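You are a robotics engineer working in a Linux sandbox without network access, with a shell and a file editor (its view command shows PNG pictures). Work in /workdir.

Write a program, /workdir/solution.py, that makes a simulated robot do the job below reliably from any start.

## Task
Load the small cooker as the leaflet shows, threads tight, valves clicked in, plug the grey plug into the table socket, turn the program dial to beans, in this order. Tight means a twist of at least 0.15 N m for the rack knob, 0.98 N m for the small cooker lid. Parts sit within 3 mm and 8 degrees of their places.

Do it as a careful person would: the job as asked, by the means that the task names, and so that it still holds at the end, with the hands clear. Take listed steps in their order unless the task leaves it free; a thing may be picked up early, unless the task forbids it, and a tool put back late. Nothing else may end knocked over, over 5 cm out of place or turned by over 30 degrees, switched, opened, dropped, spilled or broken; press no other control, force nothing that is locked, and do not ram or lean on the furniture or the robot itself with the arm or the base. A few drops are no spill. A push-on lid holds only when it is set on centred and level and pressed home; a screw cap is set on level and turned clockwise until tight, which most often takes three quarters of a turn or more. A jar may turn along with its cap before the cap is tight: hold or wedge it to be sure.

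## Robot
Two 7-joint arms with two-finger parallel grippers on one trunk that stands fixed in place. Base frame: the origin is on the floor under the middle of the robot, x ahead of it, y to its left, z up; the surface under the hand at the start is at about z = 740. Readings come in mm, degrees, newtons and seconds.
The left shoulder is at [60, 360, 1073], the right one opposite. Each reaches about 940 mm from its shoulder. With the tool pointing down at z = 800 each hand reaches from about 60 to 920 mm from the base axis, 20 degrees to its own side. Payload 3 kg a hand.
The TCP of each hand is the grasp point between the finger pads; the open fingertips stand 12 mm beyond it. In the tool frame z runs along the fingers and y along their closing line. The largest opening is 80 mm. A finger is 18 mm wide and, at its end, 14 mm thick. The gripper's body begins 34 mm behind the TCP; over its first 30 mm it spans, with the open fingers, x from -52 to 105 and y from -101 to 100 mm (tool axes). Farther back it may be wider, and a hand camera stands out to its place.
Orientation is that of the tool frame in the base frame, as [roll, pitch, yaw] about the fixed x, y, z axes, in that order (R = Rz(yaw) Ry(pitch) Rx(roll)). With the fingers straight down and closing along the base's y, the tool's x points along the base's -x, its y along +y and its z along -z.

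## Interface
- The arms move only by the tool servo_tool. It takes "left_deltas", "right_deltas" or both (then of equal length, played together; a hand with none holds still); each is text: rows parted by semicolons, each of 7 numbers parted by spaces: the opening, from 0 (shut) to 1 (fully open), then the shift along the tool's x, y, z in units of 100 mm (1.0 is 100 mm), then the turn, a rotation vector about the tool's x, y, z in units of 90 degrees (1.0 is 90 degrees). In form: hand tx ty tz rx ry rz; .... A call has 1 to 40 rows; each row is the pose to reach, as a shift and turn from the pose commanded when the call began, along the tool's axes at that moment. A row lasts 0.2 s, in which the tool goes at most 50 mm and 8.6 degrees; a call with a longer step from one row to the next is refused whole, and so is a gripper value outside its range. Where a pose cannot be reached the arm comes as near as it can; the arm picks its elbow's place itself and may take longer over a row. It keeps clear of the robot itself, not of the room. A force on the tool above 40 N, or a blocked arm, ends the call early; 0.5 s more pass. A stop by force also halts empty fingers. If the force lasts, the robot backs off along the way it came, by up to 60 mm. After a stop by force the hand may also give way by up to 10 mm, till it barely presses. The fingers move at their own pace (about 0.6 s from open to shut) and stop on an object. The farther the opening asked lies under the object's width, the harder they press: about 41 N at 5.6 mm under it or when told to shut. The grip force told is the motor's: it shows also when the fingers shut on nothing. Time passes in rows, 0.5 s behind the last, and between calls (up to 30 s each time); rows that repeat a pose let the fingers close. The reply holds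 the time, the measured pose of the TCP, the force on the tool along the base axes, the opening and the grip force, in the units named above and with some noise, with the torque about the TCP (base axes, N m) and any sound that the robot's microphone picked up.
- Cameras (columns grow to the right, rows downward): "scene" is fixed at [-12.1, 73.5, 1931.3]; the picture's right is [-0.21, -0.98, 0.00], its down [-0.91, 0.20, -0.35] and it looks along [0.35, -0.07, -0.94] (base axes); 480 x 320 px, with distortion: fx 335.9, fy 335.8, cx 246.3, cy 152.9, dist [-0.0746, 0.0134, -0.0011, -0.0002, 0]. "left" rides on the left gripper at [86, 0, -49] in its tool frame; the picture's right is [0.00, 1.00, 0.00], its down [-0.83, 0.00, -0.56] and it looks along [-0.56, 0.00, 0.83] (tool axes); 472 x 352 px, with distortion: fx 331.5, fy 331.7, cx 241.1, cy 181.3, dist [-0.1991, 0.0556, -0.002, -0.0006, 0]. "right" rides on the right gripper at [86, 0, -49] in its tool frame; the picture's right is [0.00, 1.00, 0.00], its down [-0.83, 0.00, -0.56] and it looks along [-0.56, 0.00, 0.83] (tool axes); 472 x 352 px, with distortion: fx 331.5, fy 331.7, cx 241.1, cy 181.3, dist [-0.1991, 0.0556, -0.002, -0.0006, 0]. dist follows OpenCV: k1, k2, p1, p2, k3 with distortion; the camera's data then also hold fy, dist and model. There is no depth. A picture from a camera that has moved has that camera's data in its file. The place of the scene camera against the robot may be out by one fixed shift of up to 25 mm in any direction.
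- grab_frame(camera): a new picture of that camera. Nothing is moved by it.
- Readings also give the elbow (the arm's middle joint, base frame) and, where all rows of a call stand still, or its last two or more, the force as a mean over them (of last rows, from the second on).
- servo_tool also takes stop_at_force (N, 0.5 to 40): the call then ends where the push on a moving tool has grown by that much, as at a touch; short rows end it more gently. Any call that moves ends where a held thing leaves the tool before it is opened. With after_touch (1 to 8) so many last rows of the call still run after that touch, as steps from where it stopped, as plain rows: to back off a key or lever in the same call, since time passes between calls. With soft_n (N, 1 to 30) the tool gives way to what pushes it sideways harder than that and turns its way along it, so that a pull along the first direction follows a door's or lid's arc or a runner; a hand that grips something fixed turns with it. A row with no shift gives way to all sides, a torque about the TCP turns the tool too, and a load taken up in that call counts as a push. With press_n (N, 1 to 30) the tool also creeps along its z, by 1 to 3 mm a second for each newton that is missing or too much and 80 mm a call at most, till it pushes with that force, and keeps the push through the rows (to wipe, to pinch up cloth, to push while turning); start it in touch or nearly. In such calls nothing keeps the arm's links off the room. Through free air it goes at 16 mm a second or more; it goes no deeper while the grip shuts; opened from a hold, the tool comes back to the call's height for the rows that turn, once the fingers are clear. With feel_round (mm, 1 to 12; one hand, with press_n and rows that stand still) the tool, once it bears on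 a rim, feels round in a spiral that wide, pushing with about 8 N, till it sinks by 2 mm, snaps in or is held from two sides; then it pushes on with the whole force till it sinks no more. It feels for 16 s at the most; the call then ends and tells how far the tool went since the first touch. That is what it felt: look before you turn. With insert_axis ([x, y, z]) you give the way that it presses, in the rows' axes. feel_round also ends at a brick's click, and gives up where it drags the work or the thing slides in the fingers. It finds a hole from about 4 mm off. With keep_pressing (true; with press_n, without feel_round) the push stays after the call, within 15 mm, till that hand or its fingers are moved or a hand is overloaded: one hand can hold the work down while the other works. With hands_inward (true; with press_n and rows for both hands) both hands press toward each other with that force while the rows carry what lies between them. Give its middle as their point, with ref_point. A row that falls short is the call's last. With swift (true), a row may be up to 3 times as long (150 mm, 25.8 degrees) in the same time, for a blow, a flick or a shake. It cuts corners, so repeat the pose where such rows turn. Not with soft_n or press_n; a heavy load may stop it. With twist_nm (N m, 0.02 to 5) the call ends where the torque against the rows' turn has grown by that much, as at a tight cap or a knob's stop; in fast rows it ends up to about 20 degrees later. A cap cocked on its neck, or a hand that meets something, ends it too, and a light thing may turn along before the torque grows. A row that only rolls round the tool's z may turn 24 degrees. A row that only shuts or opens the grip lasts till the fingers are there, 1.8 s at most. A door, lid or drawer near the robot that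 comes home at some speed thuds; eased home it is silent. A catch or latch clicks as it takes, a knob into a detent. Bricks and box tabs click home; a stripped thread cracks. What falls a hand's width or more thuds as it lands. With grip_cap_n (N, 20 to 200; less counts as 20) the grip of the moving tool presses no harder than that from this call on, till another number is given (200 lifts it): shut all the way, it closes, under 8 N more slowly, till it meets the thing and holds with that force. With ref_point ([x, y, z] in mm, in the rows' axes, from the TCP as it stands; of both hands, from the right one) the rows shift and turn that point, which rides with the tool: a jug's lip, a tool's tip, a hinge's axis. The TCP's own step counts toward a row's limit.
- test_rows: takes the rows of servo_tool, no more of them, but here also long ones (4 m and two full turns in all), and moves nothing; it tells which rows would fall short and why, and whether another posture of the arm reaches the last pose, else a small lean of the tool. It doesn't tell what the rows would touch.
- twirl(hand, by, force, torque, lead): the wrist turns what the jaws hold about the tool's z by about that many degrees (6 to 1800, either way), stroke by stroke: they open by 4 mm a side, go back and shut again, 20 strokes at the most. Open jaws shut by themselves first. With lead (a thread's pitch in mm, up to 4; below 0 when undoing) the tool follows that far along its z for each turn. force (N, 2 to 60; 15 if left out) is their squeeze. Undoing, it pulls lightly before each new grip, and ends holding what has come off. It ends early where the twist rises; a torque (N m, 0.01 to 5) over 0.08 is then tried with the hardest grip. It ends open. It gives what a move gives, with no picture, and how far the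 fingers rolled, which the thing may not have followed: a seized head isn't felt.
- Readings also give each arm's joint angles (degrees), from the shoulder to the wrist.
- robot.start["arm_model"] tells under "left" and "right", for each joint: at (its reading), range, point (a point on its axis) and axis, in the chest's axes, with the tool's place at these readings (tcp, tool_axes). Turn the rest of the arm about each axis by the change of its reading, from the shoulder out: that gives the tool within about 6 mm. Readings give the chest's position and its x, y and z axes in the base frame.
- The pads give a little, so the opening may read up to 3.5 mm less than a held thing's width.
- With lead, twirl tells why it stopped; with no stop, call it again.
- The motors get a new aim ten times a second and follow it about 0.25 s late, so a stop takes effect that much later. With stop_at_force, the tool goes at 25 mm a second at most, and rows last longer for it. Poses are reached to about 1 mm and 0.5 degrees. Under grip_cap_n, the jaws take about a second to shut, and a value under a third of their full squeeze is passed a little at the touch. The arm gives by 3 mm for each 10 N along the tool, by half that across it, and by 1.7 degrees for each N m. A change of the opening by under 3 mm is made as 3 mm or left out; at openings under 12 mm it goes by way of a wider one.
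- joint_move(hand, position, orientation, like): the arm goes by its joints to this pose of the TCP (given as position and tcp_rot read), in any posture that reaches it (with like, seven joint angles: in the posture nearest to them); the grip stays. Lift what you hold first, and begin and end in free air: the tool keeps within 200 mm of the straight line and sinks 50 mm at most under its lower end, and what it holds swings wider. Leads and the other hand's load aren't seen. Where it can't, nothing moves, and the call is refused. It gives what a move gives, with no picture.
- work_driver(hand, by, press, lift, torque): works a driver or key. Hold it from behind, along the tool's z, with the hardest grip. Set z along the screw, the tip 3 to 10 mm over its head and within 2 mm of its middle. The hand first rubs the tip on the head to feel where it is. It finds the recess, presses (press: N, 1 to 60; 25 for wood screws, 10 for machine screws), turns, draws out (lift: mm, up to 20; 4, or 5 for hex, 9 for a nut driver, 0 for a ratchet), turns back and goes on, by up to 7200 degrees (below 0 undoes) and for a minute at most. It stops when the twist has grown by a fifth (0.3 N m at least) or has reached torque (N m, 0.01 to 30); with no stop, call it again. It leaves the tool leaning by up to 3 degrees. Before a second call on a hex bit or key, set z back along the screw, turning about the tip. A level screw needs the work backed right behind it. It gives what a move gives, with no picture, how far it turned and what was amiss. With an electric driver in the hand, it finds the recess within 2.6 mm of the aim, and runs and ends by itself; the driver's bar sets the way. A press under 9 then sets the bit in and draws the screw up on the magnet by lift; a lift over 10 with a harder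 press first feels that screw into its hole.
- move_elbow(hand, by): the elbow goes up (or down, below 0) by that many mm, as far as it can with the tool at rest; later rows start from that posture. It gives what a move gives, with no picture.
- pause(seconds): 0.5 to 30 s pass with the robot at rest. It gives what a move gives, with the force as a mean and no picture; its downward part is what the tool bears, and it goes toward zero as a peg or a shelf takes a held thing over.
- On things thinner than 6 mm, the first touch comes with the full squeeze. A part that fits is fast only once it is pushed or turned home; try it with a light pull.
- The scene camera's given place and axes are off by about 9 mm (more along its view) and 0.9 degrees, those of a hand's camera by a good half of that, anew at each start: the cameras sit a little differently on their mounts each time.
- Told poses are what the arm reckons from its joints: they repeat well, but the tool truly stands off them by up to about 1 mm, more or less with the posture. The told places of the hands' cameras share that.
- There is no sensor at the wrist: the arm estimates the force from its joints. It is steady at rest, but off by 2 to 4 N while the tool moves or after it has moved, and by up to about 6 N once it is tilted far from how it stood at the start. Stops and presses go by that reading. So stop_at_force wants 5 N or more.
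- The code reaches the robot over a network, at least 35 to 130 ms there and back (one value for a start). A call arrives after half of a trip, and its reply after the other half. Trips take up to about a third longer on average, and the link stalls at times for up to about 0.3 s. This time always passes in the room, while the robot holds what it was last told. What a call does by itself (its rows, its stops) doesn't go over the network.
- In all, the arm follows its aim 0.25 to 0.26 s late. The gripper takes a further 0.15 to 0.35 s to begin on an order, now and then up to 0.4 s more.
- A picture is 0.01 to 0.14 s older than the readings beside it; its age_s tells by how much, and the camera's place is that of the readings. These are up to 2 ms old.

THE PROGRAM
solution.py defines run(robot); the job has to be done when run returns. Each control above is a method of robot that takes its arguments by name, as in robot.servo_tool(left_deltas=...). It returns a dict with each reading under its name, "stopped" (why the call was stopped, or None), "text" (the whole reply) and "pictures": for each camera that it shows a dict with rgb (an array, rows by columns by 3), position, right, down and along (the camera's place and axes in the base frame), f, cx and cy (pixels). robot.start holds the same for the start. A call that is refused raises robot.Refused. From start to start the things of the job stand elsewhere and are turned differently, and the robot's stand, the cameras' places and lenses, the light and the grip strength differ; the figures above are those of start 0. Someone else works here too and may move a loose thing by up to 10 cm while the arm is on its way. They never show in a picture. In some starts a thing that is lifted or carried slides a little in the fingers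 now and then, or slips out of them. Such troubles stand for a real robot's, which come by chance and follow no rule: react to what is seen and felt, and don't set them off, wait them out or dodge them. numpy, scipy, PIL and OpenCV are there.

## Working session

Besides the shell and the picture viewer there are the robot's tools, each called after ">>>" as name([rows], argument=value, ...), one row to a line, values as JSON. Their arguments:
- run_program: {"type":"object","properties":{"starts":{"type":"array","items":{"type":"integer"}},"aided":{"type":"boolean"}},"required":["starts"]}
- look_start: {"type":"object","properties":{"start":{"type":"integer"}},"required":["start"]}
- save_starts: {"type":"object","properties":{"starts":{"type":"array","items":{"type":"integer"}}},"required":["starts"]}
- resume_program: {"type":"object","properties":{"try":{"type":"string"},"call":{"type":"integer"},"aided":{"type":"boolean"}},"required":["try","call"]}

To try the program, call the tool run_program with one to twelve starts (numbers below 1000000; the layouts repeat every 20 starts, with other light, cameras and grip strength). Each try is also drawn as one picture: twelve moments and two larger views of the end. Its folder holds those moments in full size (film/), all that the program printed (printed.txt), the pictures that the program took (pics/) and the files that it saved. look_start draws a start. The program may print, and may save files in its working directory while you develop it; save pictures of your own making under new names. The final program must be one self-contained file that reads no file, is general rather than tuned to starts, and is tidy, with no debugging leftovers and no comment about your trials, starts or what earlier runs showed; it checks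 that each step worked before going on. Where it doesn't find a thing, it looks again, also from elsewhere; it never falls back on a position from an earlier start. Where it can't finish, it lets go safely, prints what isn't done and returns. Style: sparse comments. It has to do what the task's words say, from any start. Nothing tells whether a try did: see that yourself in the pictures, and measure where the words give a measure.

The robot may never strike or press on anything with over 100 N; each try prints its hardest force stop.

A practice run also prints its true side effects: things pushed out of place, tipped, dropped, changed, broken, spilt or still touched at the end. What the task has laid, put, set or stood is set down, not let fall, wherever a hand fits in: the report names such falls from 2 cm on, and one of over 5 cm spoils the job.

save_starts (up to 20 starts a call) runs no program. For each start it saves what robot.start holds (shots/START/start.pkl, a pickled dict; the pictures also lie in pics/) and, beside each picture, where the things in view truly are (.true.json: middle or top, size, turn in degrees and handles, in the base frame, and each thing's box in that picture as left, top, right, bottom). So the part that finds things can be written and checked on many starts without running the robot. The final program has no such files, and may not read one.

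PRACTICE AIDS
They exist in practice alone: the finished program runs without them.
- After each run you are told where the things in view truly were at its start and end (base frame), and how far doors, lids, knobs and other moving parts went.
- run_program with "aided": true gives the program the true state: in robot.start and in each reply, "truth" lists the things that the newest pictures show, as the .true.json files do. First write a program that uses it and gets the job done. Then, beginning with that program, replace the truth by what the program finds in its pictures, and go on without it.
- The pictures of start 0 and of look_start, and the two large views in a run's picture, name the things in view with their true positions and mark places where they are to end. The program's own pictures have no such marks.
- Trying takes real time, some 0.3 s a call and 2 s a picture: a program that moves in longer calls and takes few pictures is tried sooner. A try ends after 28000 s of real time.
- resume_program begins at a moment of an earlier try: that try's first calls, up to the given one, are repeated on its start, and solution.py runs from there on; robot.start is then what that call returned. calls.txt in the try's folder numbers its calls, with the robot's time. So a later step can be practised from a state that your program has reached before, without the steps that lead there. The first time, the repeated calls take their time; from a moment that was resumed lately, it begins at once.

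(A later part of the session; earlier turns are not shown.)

>>> run_program(starts=[2,5], aided=true)

```text
start 2: the program ran to its end; ended at 689 s after 329 calls; force stops 0; side effects: none; picture: runs/014_start2/film.png
truly, at the start (base frame, mm): small inner pot middle [680.0, 189.0, 810.0], turned -93.0 degrees; pan rack middle [451.0, 198.0, 796.0], turned -180.0 degrees; bean pan middle [759.0, 440.0, 761.0], turned -57.0 degrees; rice pan middle [403.0, 422.0, 761.0], turned -149.0 degrees; drip cup middle [421.0, 45.0, 761.0], turned 62.0 degrees; rice spoon middle [562.0, -590.0, 747.0], turned -96.0 degrees; rack knob middle [320.0, 111.0, 751.0], turned 96.0 degrees; small cooker lid middle [432.0, -405.0, 786.0], turned -95.0 degrees; steam valve middle [325.0, -224.0, 752.0], turned -107.0 degrees; grey plug middle [685.0, -494.0, 752.0], turned -90.0 degrees; table socket middle [792.0, -494.0, 787.0], turned -90.0 degrees; program dial middle [463.0, -74.0, 827.0], turned to 0.0 degrees (shut 0.0, open 210.0); small cooker cord middle [677.0, -324.0, 748.0]; small cooker middle [588.0, -76.0, 832.0], turned -90.0 degrees; leaflet middle [878.0, -74.0, 1033.0], turned -90.0 degrees
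truly, at the end (base frame, mm): drip cup middle [653.0, -191.0, 876.0], turned -153.0 degrees; rice spoon middle [527.0, 43.0, 910.0], turned 28.0 degrees; small cooker lid middle [590.0, -74.0, 972.0], turned -90.0 degrees; steam valve middle [646.0, -110.0, 986.0], turned -112.0 degrees; grey plug middle [770.0, -494.0, 787.0], turned -90.0 degrees; table socket middle [792.0, -494.0, 787.0], turned -90.0 degrees; program dial middle [463.0, -74.0, 827.0], turned to 210.0 degrees (shut 0.0, open 210.0); small cooker middle [588.0, -76.0, 832.0], turned -90.0 degrees
truly, parts that move: program dial turns from 0 (shut) to 210 (open) degrees: 0 at the start, 0 to 210 on the way, 210 at the end

start 5: the program ran to its end; ended at 1154 s after 516 calls; force stops 0; side effects: none; picture: runs/014_start5/film.png
truly, at the start (base frame, mm): small inner pot middle [752.0, 249.0, 810.0], turned -88.0 degrees; pan rack middle [537.0, 251.0, 796.0], turned -6.0 degrees; bean pan middle [681.0, 486.0, 761.0], turned 138.0 degrees; rice pan middle [409.0, 499.0, 761.0], turned -52.0 degrees; drip cup middle [382.0, 110.0, 761.0], turned 23.0 degrees; rice spoon middle [569.0, -526.0, 747.0], turned -82.0 degrees; rack knob middle [459.0, 124.0, 751.0], turned 70.0 degrees; small cooker lid middle [492.0, -335.0, 786.0], turned -79.0 degrees; steam valve middle [474.0, 44.0, 752.0], turned -30.0 degrees; grey plug middle [735.0, -444.0, 752.0], turned -90.0 degrees; table socket middle [842.0, -444.0, 787.0], turned -90.0 degrees; program dial middle [513.0, -24.0, 827.0], turned to 0.0 degrees (shut 0.0, open 210.0); small cooker middle [638.0, -26.0, 832.0], turned -90.0 degrees; leaflet middle [928.0, -24.0, 1033.0], turned -90.0 degrees;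 small cooker cord middle [727.0, -274.0, 748.0]
truly, at the end (base frame, mm): rice spoon middle [577.0, 93.0, 910.0], turned 28.0 degrees; small cooker lid middle [640.0, -24.0, 972.0], turned -90.0 degrees; steam valve middle [696.0, -59.0, 986.0], turned -24.0 degrees; float valve middle [696.0, 17.0, 984.0], turned 73.0 degrees; grey plug middle [736.0, -445.0, 752.0], turned -89.0 degrees; table socket middle [842.0, -444.0, 787.0], turned -90.0 degrees; program dial middle [513.0, -24.0, 827.0], turned to 0.0 degrees (shut 0.0, open 210.0); small cooker cord middle [725.0, -276.0, 748.0]
truly, parts that move: program dial turns from 0 (shut) to 210 (open) degrees: 0 at the start, 0 to 0 on the way, 0 at the end
retry spoon the spoon has slid in the fingers
retry spoon the spoon has slid in the fingers
retry plug the plug has slid in the fingers
retry plug the plug has slid in the fingers
retry plug the plug does not go in
retry plug the plug does not go in
retry plug the plug does not go in
Stopped, as the plug does not go in. Not done: plug, dial.
```

```bash
cd /workdir && grep -v '^#' runs/014_start2/log.txt | cut -c1-200
```

```text
STEP survey real 0 cpu 0
   look 005_surve l
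   look 008_surve l
   look 012_surve l
   look 015_surve l
   look 020_surve r
   look 023_surve r
   look 027_surve r
   look 030_surve r
   LOCATE cooker 0.37 
   look 033_surve r
   look 036_surve r
   look 041_surve l
   look 044_surve l
   LOCATE leaflet 0.73 
   LOCATE pot 0.86 
   LOCATE lid 0.72 
   LOCATE bean pan 0.84 
   LOCATE rice pan 0.81 
   LOCATE rack 0.75 
   LOCATE socket 0.63 
   LOCATE spoon 0.89 
   LOCATE block 0.82 
   LOCATE plug 0.53 
   LOCATE knob 0.83 
   LOCATE drip cup 0.70 
   LOCATE steam valve 0.62 
   LOCATE float valve 0.62 
SURVEY real 109 cpu 47 [array([ 2.6, -5.8, -2.3, -0.1, -0.1,  0.3]), array([ 3. ,  5.7, 12.2, -0.6, -0.3,  0.3])] missing []
    cooker at [589.9 -74.4 740. ] err [-0.1 -0.4  0. ] yaw -0.0/0 tilt 0.0/0
    leaflet at [883.4 -67.  740. ] yaw -0
    pot at [680.  188.8 740. ] err [ 0.  -0.2  0. ] yaw 6.3/-93 tilt 0.0/0
    lid at [ 431.3 -405.2  740. ] err [-0.7 -0.2  0. ] yaw -96.3/-95 tilt 0.0/0
    bean pan at [761.1 440.3 740. ] err [2.1 0.3 0. ] yaw 1.8/-57 tilt 0.0/0
    rice pan at [404.5 421.  740. ] err [ 1.5 -1.   0. ] yaw -3.4/-149 tilt 0.0/0
    rack at [451.8 197.7 740. ] err [ 0.8 -0.3  0. ] yaw 60.1/-180 tilt 0.0/0
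    socket at [ 780.4 -493.7  740. ] err [-0.1  0.3  0. ] yaw -0.3/0 tilt 0.0/90
    spoon at [ 646.8 -599.2  746.7] err [ 0.3 -0.  -0.3] yaw 173.8/174 tilt 90.0/90
    block at [ 370.5 -109.3  740. ] err [ 0.5 -0.3  0. ] yaw 0.3/0 tilt 0.0/0
    plug at [ 694.6 -492.6  740. ] err [2.1 1.4 0. ] yaw 3.0/0 tilt 0.0/90
    knob at [320.1 110.7 740. ] err [ 0.1 -0.3  0. ] yaw 26.1/96 tilt 0.0/0
    drip cup at [421.5  44.2 740. ] err [ 0.5 -0.8  0. ] yaw 61.1/62 tilt 0.0/0
    steam valve at [ 325.5 -224.6  740. ] err [ 0.5 -0.6  0. ] yaw 4.6/-107 tilt 0.0/0
    float valve at [ 423.6 -256.7  746.5] err [ 0.5 -0.3 -0.5] yaw 147.6/145 tilt 90.0/91
STEP pot real 109 cpu 48
PLAN pot left 8.0 [717. 273. 867.] [635.9   5.2 939. ] 0
   look 047_pot l
   REFIT pot True rate 0.91 share 0.57 moved [-0.2  0.2  0. ] at [679.8 188.9 740. ] err [-0.2 -0.1  0. ] yaw 6.5/-93 tilt 0.0/0
   look 055_pot l
   HELD pot rates 0.32 0.58 0.55 apart 7.7 
      nominal at [589.3 -74.8 962.1] err [-2.7 -0.8  3.1] yaw -30.1/-98 tilt 0.3/1 
      settled at [592.3 -72.9 958.7] err [ 0.3  1.1 -0.3] yaw -28.9/-98 tilt 1.2/1 
      moved   at [588.1 -70.3 958.4] err [-3.9  3.7 -0.6] yaw -28.9/-98 tilt 2.1/1
   look 060_pot l
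   REFIT pot True rate 0.90 share 0.60 moved [ 0.9  2.2 -0.3] at [590.7 -72.2 799.7] err [-0.3 -0.2 -0.3] yaw -0.1/-98 tilt 0.0/0
STEP rack real 176 cpu 49
PLAN rack left 11.1 [451.8 197.7 845. ] [589.9 -74.4 908. ] 0
   look 063_rack l
   REFIT rack True rate 0.81 share 1.00 moved [0.  0.5 0. ] at [451.8 198.2 740. ] err [0.8 0.2 0. ] yaw 60.0/-180 tilt 0.0/0
   look 071_rack l
   HELD rack rates 0.64 0.71 0.73 apart 0.2 
      nominal at [589.6 -73.5 977.9] err [-0.4 -0.5 -0.1] yaw -85.8/155 tilt 0.1/0 
      settled at [590.2 -73.5 977.7] err [ 0.2 -0.5 -0.3] yaw -85.8/155 tilt 0.1/0 
      moved   at [590.3 -73.5 977.7] err [ 0.3 -0.5 -0.3] yaw -85.8/155 tilt 0.1/0
   look 076_rack l
   REFIT rack True rate 0.67 share 1.00 moved [ 0.9 -1.  -0.9] at [590.8 -75.4 802.1] err [ 0.8 -0.4 -0.9] yaw 34.2/154 tilt 0.0/0
STEP bean pan real 212 cpu 50
PLAN bean pan left 9.3 [761.1 440.3 785.5] [590.8 -75.4 908.5] 0
   look 079_bean l
   REFIT bean pan True rate 0.85 share 0.96 moved [-1.8  0.1  0. ] at [759.3 440.3 740. ] err [0.3 0.3 0. ] yaw 2.7/-57 tilt 0.0/0
   look 087_bean l
   HELD bean pan rates 0.47 0.57 0.39 apart 5.5 
      nominal at [590.2 -74.1 971.3] err [ 0.2 -0.1  0.3] yaw -44.9/-59 tilt 0.1/0 
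      settled at [590.6 -73.9 970.7] err [ 0.6  0.1 -0.3] yaw -44.9/-59 tilt 0.4/0 
      moved   at [591.4 -74.7 972.8] err [ 1.4 -0.7  1.8] yaw -44.9/-59 tilt 2.0/0
   look 092_bean l
   REFIT bean pan True rate 0.77 share 0.90 moved [-0.4  0.5 -0.8] at [590.4 -74.9 818.2] err [ 0.4  0.1 -0.8] yaw -0.2/-59 tilt 0.0/0
STEP rice pan real 254 cpu 51
PLAN rice pan left 13.3 [404.5 421.  785.5] [590.8 -75.4 908.5] 0
   look 095_rice l
   REFIT rice pan True rate 0.80 share 0.97 moved [0.2 0.5 0. ] at [404.7 421.4 740. ] err [ 1.7 -0.6  0. ] yaw -2.9/-149 tilt 0.0/0
   look 103_rice l
   HELD rice pan rates 0.46 0.66 0.68 apart 1.3 
      nominal at [590.4 -76.  971.9] err [0.4 0.  1.9] yaw -149.8/-149 tilt 0.3/1 
      settled at [590.9 -77.  971.1] err [ 0.9 -1.   1.1] yaw -149.8/-149 tilt 0.6/1 
      moved   at [590.7 -77.4 971. ] err [ 0.7 -1.4  1. ] yaw -149.8/-149 tilt 0.3/1
   look 108_rice l
   REFIT rice pan True rate 0.77 share 0.98 moved [ 0.6 -1.6 -0.7] at [591.4 -77.  860.3] err [ 1.4 -1.  -0.7] yaw 0.1/-149 tilt 0.0/0
STEP knob real 296 cpu 52
PLAN knob right 6.4 [320.1 110.7 757. ] [590.8 -75.4 920. ] 0
   look 119_knob r
   REFIT knob True rate 0.84 share 1.00 moved [-0.2 -1.2  0. ] at [320.  109.5 740. ] err [-0.  -1.5  0. ] yaw 25.2/96 tilt 0.0/0
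   look 126_knob r
   HELD knob rates 0.55 0.59 0.67 apart 19.6 
      nominal at [591.3 -75.1 945.9] err [ 0.3 -1.1 -0.1] yaw 104.9/100 tilt 0.3/0 
      settled at [591.  -75.  945.5] err [-0.  -1.  -0.5] yaw 104.9/100 tilt 0.9/0 
      moved   at [591.1 -75.6 948. ] err [ 0.1 -1.6  2. ] yaw 104.9/100 tilt 9.4/0
   look 135_knob r
   REFIT knob True rate 0.71 share 1.00 moved [-0.   0.  -2.2] at [590.8 -75.4 900.8] err [-0.2 -0.4 -2.2] yaw -0.6/85 tilt 0.0/0
STEP lid real 738 cpu 54
PLAN lid right 5.7 [ 419.6 -403.9  824.5] [ 580.3  -81.3 1010.5] 0
   look 138_lid r
   REFIT lid True rate 0.83 share 0.85 moved [-0.2 -0.5  0. ] at [ 431.1 -405.7  740. ] err [-0.9 -0.7  0. ] yaw -96.2/-95 tilt 0.0/0
   look 146_lid r
   HELD lid rates 0.56 0.68 0.69 apart 0.6 
      nominal at [590.1 -74.3 972.6] err [ 0.1 -0.3  0.6] yaw -53.8/-54 tilt 0.6/1 
      settled at [591.1 -75.1 972.8] err [ 1.1 -1.1  0.8] yaw -53.8/-54 tilt 0.3/1 
      moved   at [591.3 -75.1 972.9] err [ 1.3 -1.1  0.9] yaw -53.8/-54 tilt 0.4/1
   look 158_lid r
   REFIT lid True rate 0.76 share 0.85 moved [ 0.2  0.3 -0.1] at [590.1 -74.1 925.9] err [ 0.1 -0.1 -0.1] yaw -91.1/-90 tilt 0.0/0
   look 161_lid r
   look 164_lid r
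   REFIT cooker True rate 0.71 share 0.38 moved [0.2 0.  0. ] at [590.  -74.4 740. ] err [ 0.  -0.4  0. ] yaw -0.1/0 tilt 0.0/0
   REFIT lid True rate 0.73 share 0.99 moved [-0.3  0.2  0. ] at [589.8 -73.9 925.9] err [-0.2  0.1 -0.1] yaw -91.2/-90 tilt 0.0/0
STEP steam valve real 828 cpu 55
PLAN steam valve right 8.2 [ 325.5 -224.6  758. ] [ 646.1 -110.4  995.9] 30
   look 167_steam r
   REFIT steam valve True rate 0.80 share 1.00 moved [-1.2  0.   0. ] at [ 324.4 -224.6  740. ] err [-0.6 -0.6  0. ] yaw 4.4/-107 tilt 0.0/0
   look 175_steam r
   HELD steam valve rates 0.46 0.51 0.41 apart 15.8 
      nominal at [ 645.9 -109.8 1017. ] err [-0.1  0.2 -0. ] yaw 13.7/-112 tilt 0.5/1 
      settled at [ 645.7 -110.1 1016.9] err [-0.3 -0.1 -0.1] yaw 13.7/-112 tilt 0.5/1 
      moved   at [ 654.5 -108.  1018.7] err [8.5 2.  1.7] yaw 13.6/-112 tilt 2.9/1
   look 182_steam r
   REFIT steam valve True rate 0.55 share 1.00 moved [-1.1 -0.   0.4] at [ 645.  -110.5  974.2] err [-1.  -0.5  0.2] yaw -91.2/-112 tilt 0.0/0
STEP float valve real 900 cpu 59
PLAN float valve right 17.3 [ 405.  -244.9  755.8] [652.6 -41.  997.9] 35
   look 189_float r
   REFIT float valve True rate 0.80 share 1.00 moved [ 0.2 -1.2  0. ] at [ 423.8 -257.9  746.5] err [ 0.8 -1.2 -0.5] yaw 146.2/145 tilt 90.0/91
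   look 197_float r
   HELD float valve rates 0.32 0.62 0.64 apart 1.5 
      nominal at [ 646.9  -34.6 1013.9] err [-1.1  0.5 -1.1] yaw -46.1/-46 tilt 0.1/1 
      settled at [ 648.1  -36.2 1013.8] err [ 0.  -1.2 -1.2] yaw -46.1/-46 tilt 0.3/1 
      moved   at [ 648.6  -36.9 1013.6] err [ 0.5 -1.8 -1.4] yaw -46.1/-46 tilt 0.6/1
   look 202_float r
   REFIT float valve True rate 0.31 share 0.60 moved [ 1.3 -2.   0.5] at [647.5 -36.3 972.4] err [ 1.5 -2.3 -3.6] yaw -92.0/-46 tilt 0.0/1
   look 209_float r
   REFIT float valve True rate 0.74 share 0.67 moved [ 1.  -1.1  1.2] at [647.2 -35.4 973.1] err [ 1.2 -1.4  1.1] yaw -90.6/-46 tilt 0.0/0
STEP drip cup real 971 cpu 61
PLAN drip cup right 11.8 [421.5  44.2 781.5] [ 652.6 -192.7  895.5] 40
TAKE FAILED
PLAN drip cup right 18.7 [421.5  44.2 780. ] [ 652.6 -192.7  894. ] 30
   look 234_drip r
   REFIT drip cup True rate 0.80 share 1.00 moved [-2.1  1.3  0. ] at [419.3  45.5 740. ] err [-1.7  0.5  0. ] yaw 61.0/62 tilt 0.0/0
   look 242_drip r
   HELD drip cup rates 0.48 0.74 0.75 apart 9.8 
      nominal at [ 652.9 -192.7  907. ] err [ 0.9 -1.7 -0. ] yaw -151.6/-151 tilt 0.4/0 
      settled at [ 652.1 -192.3  906.4] err [ 0.1 -1.3 -0.6] yaw -151.6/-151 tilt 2.0/0 
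      moved   at [ 650.3 -190.   905.7] err [-1.7  1.  -1.3] yaw -151.6/-151 tilt 1.4/0
   look 247_drip r
   REFIT drip cup True rate 0.83 share 0.74 moved [ 0.5  0.7 -0.3] at [ 653.2 -192.1  853.7] err [ 0.2 -1.1 -1.3] yaw 27.4/-153 tilt 0.0/0
STEP spoon real 1096 cpu 65
PLAN spoon right 6.0 [ 542.4 -587.9  756. ] [522.5  52.3 929.6] 28
   look 253_spoon r
   REFIT spoon True rate 0.85 share 0.95 moved [0.9 1.  0. ] at [ 647.7 -598.3  746.7] err [ 1.2  1.2 -0.3] yaw 173.6/174 tilt 90.0/90
   look 261_spoon r
   HELD spoon rates 0.27 0.46 0.44 apart 13.9 
      nominal at [526.5  45.7 902.7] err [ 0.4 -0.  -0.3] yaw 118.1/28 tilt 0.5/0 
      settled at [526.8  45.6 903.1] err [ 0.8 -0.2  0.1] yaw 118.1/28 tilt 0.6/0 
      moved   at [530.7  37.8 901.4] err [ 3.  -4.7 -1.7] yaw 118.1/28 tilt 2.0/0
   look 266_spoon r
   REFIT spoon True rate 0.72 share 0.76 moved [-0.5 -0.6  0.3] at [526.4  43.5 824.9] err [-0.6  0.5 -0.1] yaw 117.9/28 tilt 0.0/0
STEP plug real 1152 cpu 66
   look 269_plug r
   look 272_plug r
   REFIT socket True rate 0.63 share 1.00 moved [-0.9  0.7  0. ] at [ 779.5 -493.   740. ] err [-1.  1.  0.] yaw -0.3/0 tilt 0.0/90
PLAN plug right 6.7 [ 678.6 -493.4  758. ] [ 760.5 -492.9  792.8] 35
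   look 275_plug r
   REFIT plug True rate 0.76 share 1.00 moved [ 1.2 -1.4  0. ] at [ 695.7 -494.   740. ] err [3.2 0.  0. ] yaw -0.1/0 tilt 0.0/90
   look 282_plug r
   HELD plug rates 0.16 0.51 0.53 apart 24.2 
      nominal at [ 725.7 -492.4  774.6] err [3.2 0.7 0.6] yaw -0.3/-1 tilt 0.4/90 
      settled at [ 725.7 -493.2  773.6] err [ 3.2 -0.1 -0.4] yaw -0.3/-1 tilt 0.5/90 
      moved   at [ 720.6 -493.2  774.3] err [-1.9 -0.1  0.3] yaw -0.4/-1 tilt 9.9/90
   look 288_plug r
   REFIT plug True rate 0.76 share 0.84 moved [ 4.1 -0.9  0.1] at [ 780.6 -493.9  774.9] err [ 3.1  0.1 -0.1] yaw -0.0/0 tilt 0.0/90
STEP dial real 1205 cpu 67
   look 301_dial l
   DIAL -120.8 rate 0.73 0.0
   look 309_dial l
   DIAL -43.9 rate 0.68 75.4
   look 317_dial l
   DIAL 45.6 rate 0.68 165.0
   look 325_dial l
   DIAL 90.9 rate 0.77 210.0
END real 1371 cpu 68
```

```bash
cd /workdir && grep -v '^#' runs/014_start5/log.txt | awk '/STEP pot/,0' | grep -v '^   look' | cut -c1-200
```

```text
STEP pot real 112 cpu 50
PLAN pot left 7.9 [754.6 340.5 867. ] [638.8  68.6 939. ] 0
   REFIT pot True rate 0.84 share 0.57 moved [ 1.1 -0.3  0. ] at [752.  248.3 740. ] err [-0.  -0.7  0. ] yaw -2.1/-88 tilt 0.0/0
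   HELD pot rates 0.27 0.56 0.59 apart 5.0 
      nominal at [641.  -22.5 962.8] err [-4.  -2.5  3.8] yaw 0.4/-82 tilt 0.2/1 
      settled at [633.1 -19.  963.2] err [-11.9   1.    4.2] yaw -2.3/-82 tilt 2.0/1 
      moved   at [630.5 -18.9 962.4] err [-14.5   1.1   3.4] yaw -2.3/-82 tilt 3.0/1
   REFIT pot True rate 0.90 share 0.58 moved [1.  1.6 0.1] at [639.6 -21.7 800.1] err [-0.4 -0.7  0.1] yaw 0.2/-87 tilt 0.0/0
STEP rack real 202 cpu 51
PLAN rack left 9.5 [535.3 251.3 845. ] [638.6 -23.4 908. ] 0
   REFIT rack True rate 0.83 share 0.99 moved [ 0.2 -0.3  0. ] at [535.6 251.  740. ] err [-1.4 -0.   0. ] yaw -6.0/-6 tilt 0.0/0
   HELD rack rates 0.55 0.58 0.59 apart 4.7 
      nominal at [638.5 -24.2 978.3] err [ 0.5 -1.2  2.3] yaw -86.2/33 tilt 0.3/2 
      settled at [638.1 -23.4 978.5] err [ 0.1 -0.4  2.5] yaw -86.2/33 tilt 0.4/2 
      moved   at [637.6 -22.9 980.3] err [-0.4  0.1  4.3] yaw -86.2/33 tilt 1.7/2
   REFIT rack True rate 0.65 share 0.97 moved [ 0.2  0.2 -0.7] at [638.8 -23.1 802.3] err [-1.2 -0.1 -0.7] yaw 32.4/33 tilt 0.0/0
STEP bean pan real 234 cpu 53
PLAN bean pan left 8.2 [680.6 486.7 785.5] [638.8 -23.1 908.5] 0
   REFIT bean pan True rate 0.92 share 0.95 moved [-0.8 -1.1  0. ] at [679.8 485.6 740. ] err [-1.2 -0.4  0. ] yaw -0.6/138 tilt 0.0/0
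   HELD bean pan rates 0.42 0.64 0.65 apart 0.3 
      nominal at [639.2 -24.1 972.5] err [ 0.2 -0.1  0.5] yaw -45.2/135 tilt 0.1/0 
      settled at [638.1 -24.6 973. ] err [-0.9 -0.6  1. ] yaw -45.2/135 tilt 0.1/0 
      moved   at [637.9 -24.7 973.1] err [-1.1 -0.7  1.1] yaw -45.2/135 tilt 0.1/0
   REFIT bean pan True rate 0.77 share 0.90 moved [-1.6 -2.2  0.4] at [637.2 -25.3 819.4] err [-0.8 -0.3  0.4] yaw 0.0/130 tilt 0.0/0
STEP rice pan real 276 cpu 54
PLAN rice pan left 11.9 [409.3 498.  785.5] [638.8 -23.1 908.5] 0
   REFIT rice pan True rate 0.68 share 0.95 moved [-1.6  0.8  0. ] at [407.7 498.7 740. ] err [-1.3 -0.3  0. ] yaw 2.9/-52 tilt 0.0/0
   HELD rice pan rates 0.33 0.64 0.49 apart 25.3 
      nominal at [639.1 -23.6 972.4] err [-0.9 -0.6  1.4] yaw -135.3/-56 tilt 0.1/1 
      settled at [638.2 -23.  972.6] err [-1.8  0.   1.6] yaw -135.3/-56 tilt 0.4/1 
      moved   at [633.1 -27.6 974.5] err [-6.9 -4.6  3.5] yaw -135.3/-56 tilt 8.7/1
   REFIT rice pan True rate 0.65 share 0.95 moved [-1.2 -0.7  0.1] at [637.6 -23.9 861.1] err [-0.4  0.1  0.1] yaw 0.1/-56 tilt 0.0/0
STEP knob real 325 cpu 55
PLAN knob left 4.9 [457.5 124.4 757. ] [638.8 -23.1 920. ] 0
   REFIT knob True rate 0.83 share 1.00 moved [-0.1 -0.4  0. ] at [457.3 124.  740. ] err [-1.7  0.   0. ] yaw 7.3/70 tilt 0.0/0
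   HELD knob rates 0.33 0.56 0.66 apart 27.1 
      nominal at [638.8 -23.5 945.7] err [-1.2 -0.5 -0.3] yaw -165.1/78 tilt 0.2/0 
      settled at [638.4 -23.2 946. ] err [-1.6 -0.2  0. ] yaw -165.1/78 tilt 0.3/0 
      moved   at [640.2 -22.8 950.1] err [0.2 0.2 4.1] yaw -165.1/78 tilt 11.5/0
   REFIT knob True rate 0.76 share 1.00 moved [-3.3 -3.2 -0.7] at [635.6 -26.3 902.3] err [-2.4 -0.3 -0.7] yaw -0.4/62 tilt 0.0/0
STEP lid real 778 cpu 56
PLAN lid right 4.0 [ 478.9 -336.7  824.5] [ 629.1  -30.3 1010.5] 0
   REFIT lid True rate 0.83 share 0.86 moved [ 0.2 -0.5  0. ] at [ 490.7 -335.1  740. ] err [-1.3 -0.1  0. ] yaw -79.9/-79 tilt 0.0/0
   HELD lid rates 0.56 0.67 0.67 apart 0.2 
      nominal at [637.7 -23.6 972.3] err [-0.3  0.4  0.3] yaw -54.4/-54 tilt 0.4/0 
      settled at [636.7 -22.3 972. ] err [-1.3  1.7  0. ] yaw -54.4/-54 tilt 0.9/0 
      moved   at [636.7 -22.2 972. ] err [-1.3  1.8 -0. ] yaw -54.4/-54 tilt 0.9/0
   REFIT lid True rate 0.77 share 0.86 moved [-0.  -0.2 -0.1] at [638.6 -23.6 925.9] err [-1.4  0.4 -0.1] yaw -90.3/-90 tilt 0.0/0
   REFIT cooker True rate 0.65 share 0.54 moved [ 0.3 -0.3  0. ] at [638.9 -23.7 740. ] err [-1.1  0.3  0. ] yaw 0.0/0 tilt 0.0/0
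   REFIT lid True rate 0.69 share 1.00 moved [ 0.2 -0.   0. ] at [638.8 -23.6 925.9] err [-1.2  0.4 -0.1] yaw -90.6/-90 tilt 0.0/0
STEP steam valve real 877 cpu 58
PLAN steam valve left 9.2 [472.3  44.2 758. ] [695.4 -59.5 995.9] 15
   REFIT steam valve True rate 0.71 share 1.00 moved [ 0.4 -0.7  0. ] at [472.7  43.5 740. ] err [-1.3 -0.5  0. ] yaw -37.0/-30 tilt 0.0/0
   HELD steam valve rates 0.00 0.00 0.00 apart 9.9 
      nominal at [ 694.6  -58.8 1017.8] err [-0.4  0.2  0.8] yaw -0.4/-23 tilt 0.2/0 
      settled at [ 694.6  -58.8 1017.8] err [-0.4  0.2  0.8] yaw -0.4/-23 tilt 0.2/0 
      moved   at [ 696.8  -58.8 1014.5] err [ 1.8  0.2 -2.5] yaw -0.4/-23 tilt 2.9/0
   REFIT steam valve True rate 0.70 share 1.00 moved [-1.  -0.1  1.1] at [694.4 -59.6 975. ] err [-1.6 -0.6  1. ] yaw -91.2/-24 tilt 0.0/0
STEP float valve real 941 cpu 60
PLAN float valve left 11.9 [ 377.6 -129.8  755.8] [697.2  25.6 997.9] 35
   REFIT float valve True rate 0.72 share 1.00 moved [-0.9  0.   0. ] at [ 385.5 -109.6  746.5] err [-2.1  0.4 -0.5] yaw -112.5/-112 tilt 90.0/91
   HELD float valve rates 0.41 0.60 0.61 apart 16.9 
      nominal at [ 694.5   15.9 1012.7] err [-0.5 -0.1  1.7] yaw 74.5/72 tilt 0.0/1 
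      settled at [ 694.4   16.3 1012.1] err [-0.6  0.3  1.1] yaw 74.5/72 tilt 0.3/1 
      moved   at [ 695.3   19.2 1011.5] err [-0.1  1.8  0.4] yaw 74.5/72 tilt 7.2/1
   REFIT float valve False rate 0.01 share 0.60 moved [0. 0. 0.] at [694.7  16.6 971.9] err [-1.3 -0.4 -4.1] yaw -90.6/73 tilt 0.0/0
   REFIT float valve True rate 0.43 share 0.67 moved [-1. -2.  2.] at [693.7  14.6 973.8] err [-2.3 -2.4 -2.2] yaw -90.2/73 tilt 0.0/0
   REFIT float valve True rate 0.81 share 0.62 moved [ 0.5 -1.3 -0.7] at [695.2  15.3 971.2] err [-0.8 -1.7 -0.8] yaw -90.2/73 tilt 0.0/0
STEP drip cup real 1021 cpu 63
PLAN drip cup right 11.5 [380.6 111.2 780. ] [ 701.6 -142.   894. ] 30
   REFIT drip cup True rate 0.73 share 1.00 moved [ 0.7 -3.2  0. ] at [381.3 108.  740. ] err [-0.7 -2.   0. ] yaw 22.8/23 tilt 0.0/0
   HELD drip cup rates 0.11 0.80 0.80 apart 3.9 
      nominal at [ 701.6 -141.7  906.8] err [ 0.6 -1.7 -0.2] yaw -152.1/28 tilt 0.3/0 
      settled at [ 699.7 -141.   907.6] err [-1.3 -1.   0.6] yaw -152.1/28 tilt 0.6/0 
      moved   at [ 699.4 -140.5  907.7] err [-1.6 -0.5  0.7] yaw -152.1/28 tilt 2.3/0
   REFIT drip cup True rate 0.78 share 0.74 moved [-0.8 -0.3  0.7] at [ 700.8 -142.3  854.7] err [-1.2 -1.3 -0.3] yaw 29.0/28 tilt 0.0/0
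STEP spoon real 1089 cpu 65
PLAN spoon right 7.4 [ 547.  -528.5  756. ] [571.2 102.9 929.6] 28
   REFIT spoon True rate 0.84 share 1.00 moved [1.5 0.2 0. ] at [ 652.5 -513.7  746.7] err [-0.7  0.7 -0.3] yaw -172.2/-172 tilt 90.0/90
   HELD spoon rates 0.11 0.15 0.43 apart 8.9 
      nominal at [575.3  93.9 903.6] err [-0.5 -0.  -0.4] yaw 117.7/28 tilt 0.2/0 
      settled at [574.2  96.  903.5] err [-0.8  0.8 -0.5] yaw 117.7/28 tilt 1.0/0 
      moved   at [576.   92.7 895.9] err [ 0.7 -2.2 -8.1] yaw 117.7/28 tilt 0.8/0
FAILURE Failed the spoon has slid in the fingers
   REFIT spoon True rate 0.84 share 1.00 moved [0.1 0.4 0. ] at [ 652.6 -513.4  746.7] err [-0.7  1.2 -0.3] yaw -172.2/-172 tilt 90.0/90
   REFIT cooker True rate 0.34 share 1.00 moved [-0.1  0.1  0. ] at [638.8 -23.6 740. ] err [-1.2  0.4  0. ] yaw 0.1/0 tilt 0.0/0
PLAN spoon right 7.3 [ 548.5 -527.5  756. ] [570.8 102.8 929.6] 28
   REFIT spoon True rate 0.82 share 1.00 moved [-0.3 -0.5  0. ] at [ 652.2 -513.9  746.7] err [-1.   0.8 -0.3] yaw -172.3/-172 tilt 90.0/90
   HELD spoon rates 0.04 0.25 0.49 apart 13.1 
      nominal at [576.4  92.8 903. ] err [ 0.1 -0.2  0. ] yaw 118.3/28 tilt 0.2/0 
      settled at [575.   94.3 903.7] err [-0.9  0.6  0.7] yaw 118.3/28 tilt 0.4/0 
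      moved   at [572.8  98.4 897.3] err [-1.3  1.4 -5.8] yaw 118.3/28 tilt 3.0/0
FAILURE Failed the spoon has slid in the fingers
   REFIT spoon True rate 0.82 share 1.00 moved [0.7 0.6 0. ] at [ 652.9 -512.7  746.7] err [-1.4  1.1 -0.3] yaw -172.4/-172 tilt 90.0/90
   REFIT cooker True rate 0.33 share 1.00 moved [-0.4 -0.   0. ] at [638.4 -23.6 740. ] err [-1.6  0.4  0. ] yaw 0.1/0 tilt 0.0/0
PLAN spoon right 7.3 [ 548.8 -526.5  756. ] [570.5 102.8 929.6] 28
   REFIT spoon True rate 0.83 share 1.00 moved [ 0.  -0.1  0. ] at [ 652.9 -512.8  746.7] err [-1.4  1.3 -0.3] yaw -172.6/-172 tilt 90.0/90
   HELD spoon rates 0.12 0.26 0.43 apart 10.7 
      nominal at [575.5  94.2 902.8] err [-0.4 -0.3  0.8] yaw 118.0/28 tilt 0.4/0 
      settled at [574.4  95.4 903.6] err [-1.2  0.4  1.6] yaw 118.0/28 tilt 0.3/0 
      moved   at [574.2  95.8 895.3] err [-0.5 -0.8 -6.7] yaw 118.0/28 tilt 1.4/0
   REFIT spoon True rate 0.68 share 0.88 moved [-0.9  0.7  1.4] at [573.9  95.3 826. ] err [-3.1  2.3  1. ] yaw 118.8/28 tilt 0.0/0
STEP plug real 1299 cpu 71
   REFIT socket True rate 0.61 share 1.00 moved [ 0.7 -0.3  0. ] at [ 829.1 -442.6  740. ] err [-1.4  1.4  0. ] yaw -0.2/0 tilt 0.0/90
PLAN plug right 7.0 [ 727.  -442.1  758. ] [ 810.1 -442.5  792.8] 35
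   REFIT plug True rate 0.82 share 1.00 moved [ 1.5 -3.3  0. ] at [ 744.5 -444.1  740. ] err [ 2.  -0.1  0. ] yaw 0.2/0 tilt 0.0/90
   HELD plug rates 0.21 0.23 0.64 apart 43.7 
      nominal at [ 774.9 -442.   775. ] err [1.4 0.1 0. ] yaw -0.1/-1 tilt 0.3/90 
      settled at [ 774.6 -442.2  775.2] err [ 1.1 -0.1  0.2] yaw -0.1/-1 tilt 0.3/90 
      moved   at [ 766.2 -442.2  769. ] err [-7.3 -0.1 -6. ] yaw -0.1/-1 tilt 17.0/90
FAILURE Failed the plug has slid in the fingers
   REFIT plug True rate 0.82 share 1.00 moved [-0.  -0.6  0. ] at [ 744.5 -445.   740. ] err [ 2. -0.  0.] yaw -0.3/0 tilt 0.1/90
   REFIT cooker True rate 0.33 share 1.00 moved [0.3 0.4 0. ] at [638.7 -23.2 740. ] err [-1.3  0.8  0. ] yaw 0.1/0 tilt 0.0/0
   REFIT socket True rate 0.64 share 1.00 moved [ 0.  -0.2  0. ] at [ 829.1 -442.8  740. ] err [-1.4  1.2  0. ] yaw -0.0/0 tilt 0.0/90
PLAN plug right 7.0 [ 728.5 -444.9  758. ] [ 810.1 -442.8  792.8] 35
   REFIT plug True rate 0.83 share 1.00 moved [-0.3 -0.3  0. ] at [ 744.2 -445.4  740. ] err [ 1.7 -0.4  0. ] yaw -0.2/0 tilt 0.1/90
   HELD plug rates 0.26 0.29 0.65 apart 43.6 
      nominal at [ 774.8 -442.4  774.4] err [1.3 0.7 0.4] yaw 0.0/-1 tilt 0.1/90 
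      settled at [ 775.1 -442.   774.2] err [1.6 1.1 0.2] yaw 0.0/-1 tilt 0.1/90 
      moved   at [ 765.3 -442.6  764.2] err [-8.2  0.6 -9.8] yaw 0.0/-1 tilt 14.7/90
FAILURE Failed the plug has slid in the fingers
   REFIT plug True rate 0.83 share 1.00 moved [ 0.1 -0.4  0. ] at [ 744.2 -446.1  740. ] err [ 1.7 -0.1  0. ] yaw -0.5/0 tilt 0.2/90
   REFIT cooker True rate 0.32 share 1.00 moved [ 0.1 -0.1  0. ] at [638.8 -23.3 740. ] err [-1.2  0.7  0. ] yaw 0.1/0 tilt 0.0/0
   REFIT socket True rate 0.64 share 1.00 moved [0.  0.2 0. ] at [ 829.2 -442.6  740. ] err [-1.3  1.4  0. ] yaw -0.1/0 tilt 0.0/90
PLAN plug right 7.0 [ 728.2 -445.9  758. ] [ 810.2 -442.5  792.8] 35
   REFIT plug True rate 0.83 share 1.00 moved [-0.2  0.1  0. ] at [ 744. -446.  740.] err [ 1.5 -0.   0. ] yaw -0.5/0 tilt 0.2/90
   HELD plug rates 0.35 0.33 0.62 apart 40.5 
      nominal at [ 775.7 -441.6  773.9] err [ 1.2  0.4 -0.1] yaw 0.1/0 tilt 0.4/90 
      settled at [ 775.7 -441.4  773.7] err [ 1.2  0.6 -0.3] yaw 0.1/0 tilt 0.5/90 
      moved   at [ 766.4 -442.1  764.3] err [-8.1 -0.1 -9.7] yaw -0.0/0 tilt 13.9/90
FAILURE Failed the plug does not go in
   REFIT plug True rate 0.61 share 1.00 moved [5.7 0.3 0. ] at [ 740.4 -445.8  730.3] err [-2.1  0.4 -9.7] yaw -0.5/-1 tilt 13.7/90
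   REFIT cooker True rate 0.32 share 1.00 moved [-0.2  0.1  0. ] at [638.6 -23.1 740. ] err [-1.4  0.9  0. ] yaw 0.1/0 tilt 0.0/0
   REFIT socket True rate 0.63 share 1.00 moved [-0.1 -0.2  0. ] at [ 829.1 -442.7  740. ] err [-1.4  1.3  0. ] yaw -0.2/0 tilt 0.0/90
PLAN plug right 6.9 [ 729.1 -445.6  751.6] [ 810.1 -442.7  792.8] 21
   REFIT plug True rate 0.64 share 1.00 moved [-3.3  0.3  0. ] at [ 737.1 -445.4  730.3] err [-5.4  0.7 -9.7] yaw 0.6/-1 tilt 13.7/90
   HELD plug rates 0.13 0.18 0.61 apart 36.5 
      nominal at [ 774.8 -443.9  771.6] err [-1.7  0.2 -2.4] yaw -0.2/-1 tilt 0.2/104 
      settled at [ 775.3 -444.2  772.1] err [-1.2 -0.  -1.9] yaw -0.2/-1 tilt 0.1/104 
      moved   at [ 766.4 -444.2  775.4] err [-10.1  -0.    1.4] yaw -0.2/-1 tilt 13.5/104
FAILURE Failed the plug does not go in
   REFIT plug True rate 0.64 share 1.00 moved [ 7.4 -0.2  0. ] at [ 737.3 -446.5  736. ] err [-6.2  0.3 -4. ] yaw 1.8/1 tilt 27.0/90
   REFIT cooker True rate 0.32 share 1.00 moved [-0.  -0.4  0. ] at [638.6 -23.5 740. ] err [-1.4  0.5  0. ] yaw 0.2/0 tilt 0.0/0
   REFIT socket True rate 0.68 share 1.00 moved [0.1 0.1 0. ] at [ 829.2 -442.6  740. ] err [-1.3  1.4  0. ] yaw -0.0/0 tilt 0.0/90
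PLAN plug right 7.8 [ 731.2 -446.7  759.3] [ 810.2 -442.6  792.8] 2
   REFIT plug True rate 0.43 share 1.00 moved [0.4 1.1 0. ] at [ 737.7 -445.5  736. ] err [-5.8  1.4 -4. ] yaw 0.9/1 tilt 27.0/90
   HELD plug rates -0.02 -0.04 0.36 apart 17.6 
      nominal at [ 775.6 -442.6  774.7] err [ 1.1  0.4 10.7] yaw -0.1/0 tilt 0.2/117 
      settled at [ 775.4 -442.2  774.5] err [ 0.9  0.8 10.5] yaw -0.1/0 tilt 0.2/117 
      moved   at [ 786.1 -442.2  770.5] err [11.6  0.8  6.5] yaw -0.1/0 tilt 3.1/117
FAILURE Failed the plug does not go in
   REFIT plug True rate 0.42 share 1.00 moved [-0.9  1.4  0. ] at [ 736.8 -443.9  736. ] err [-6.7  1.  -4. ] yaw 1.4/1 tilt 27.0/90
END real 2169 cpu 80
```

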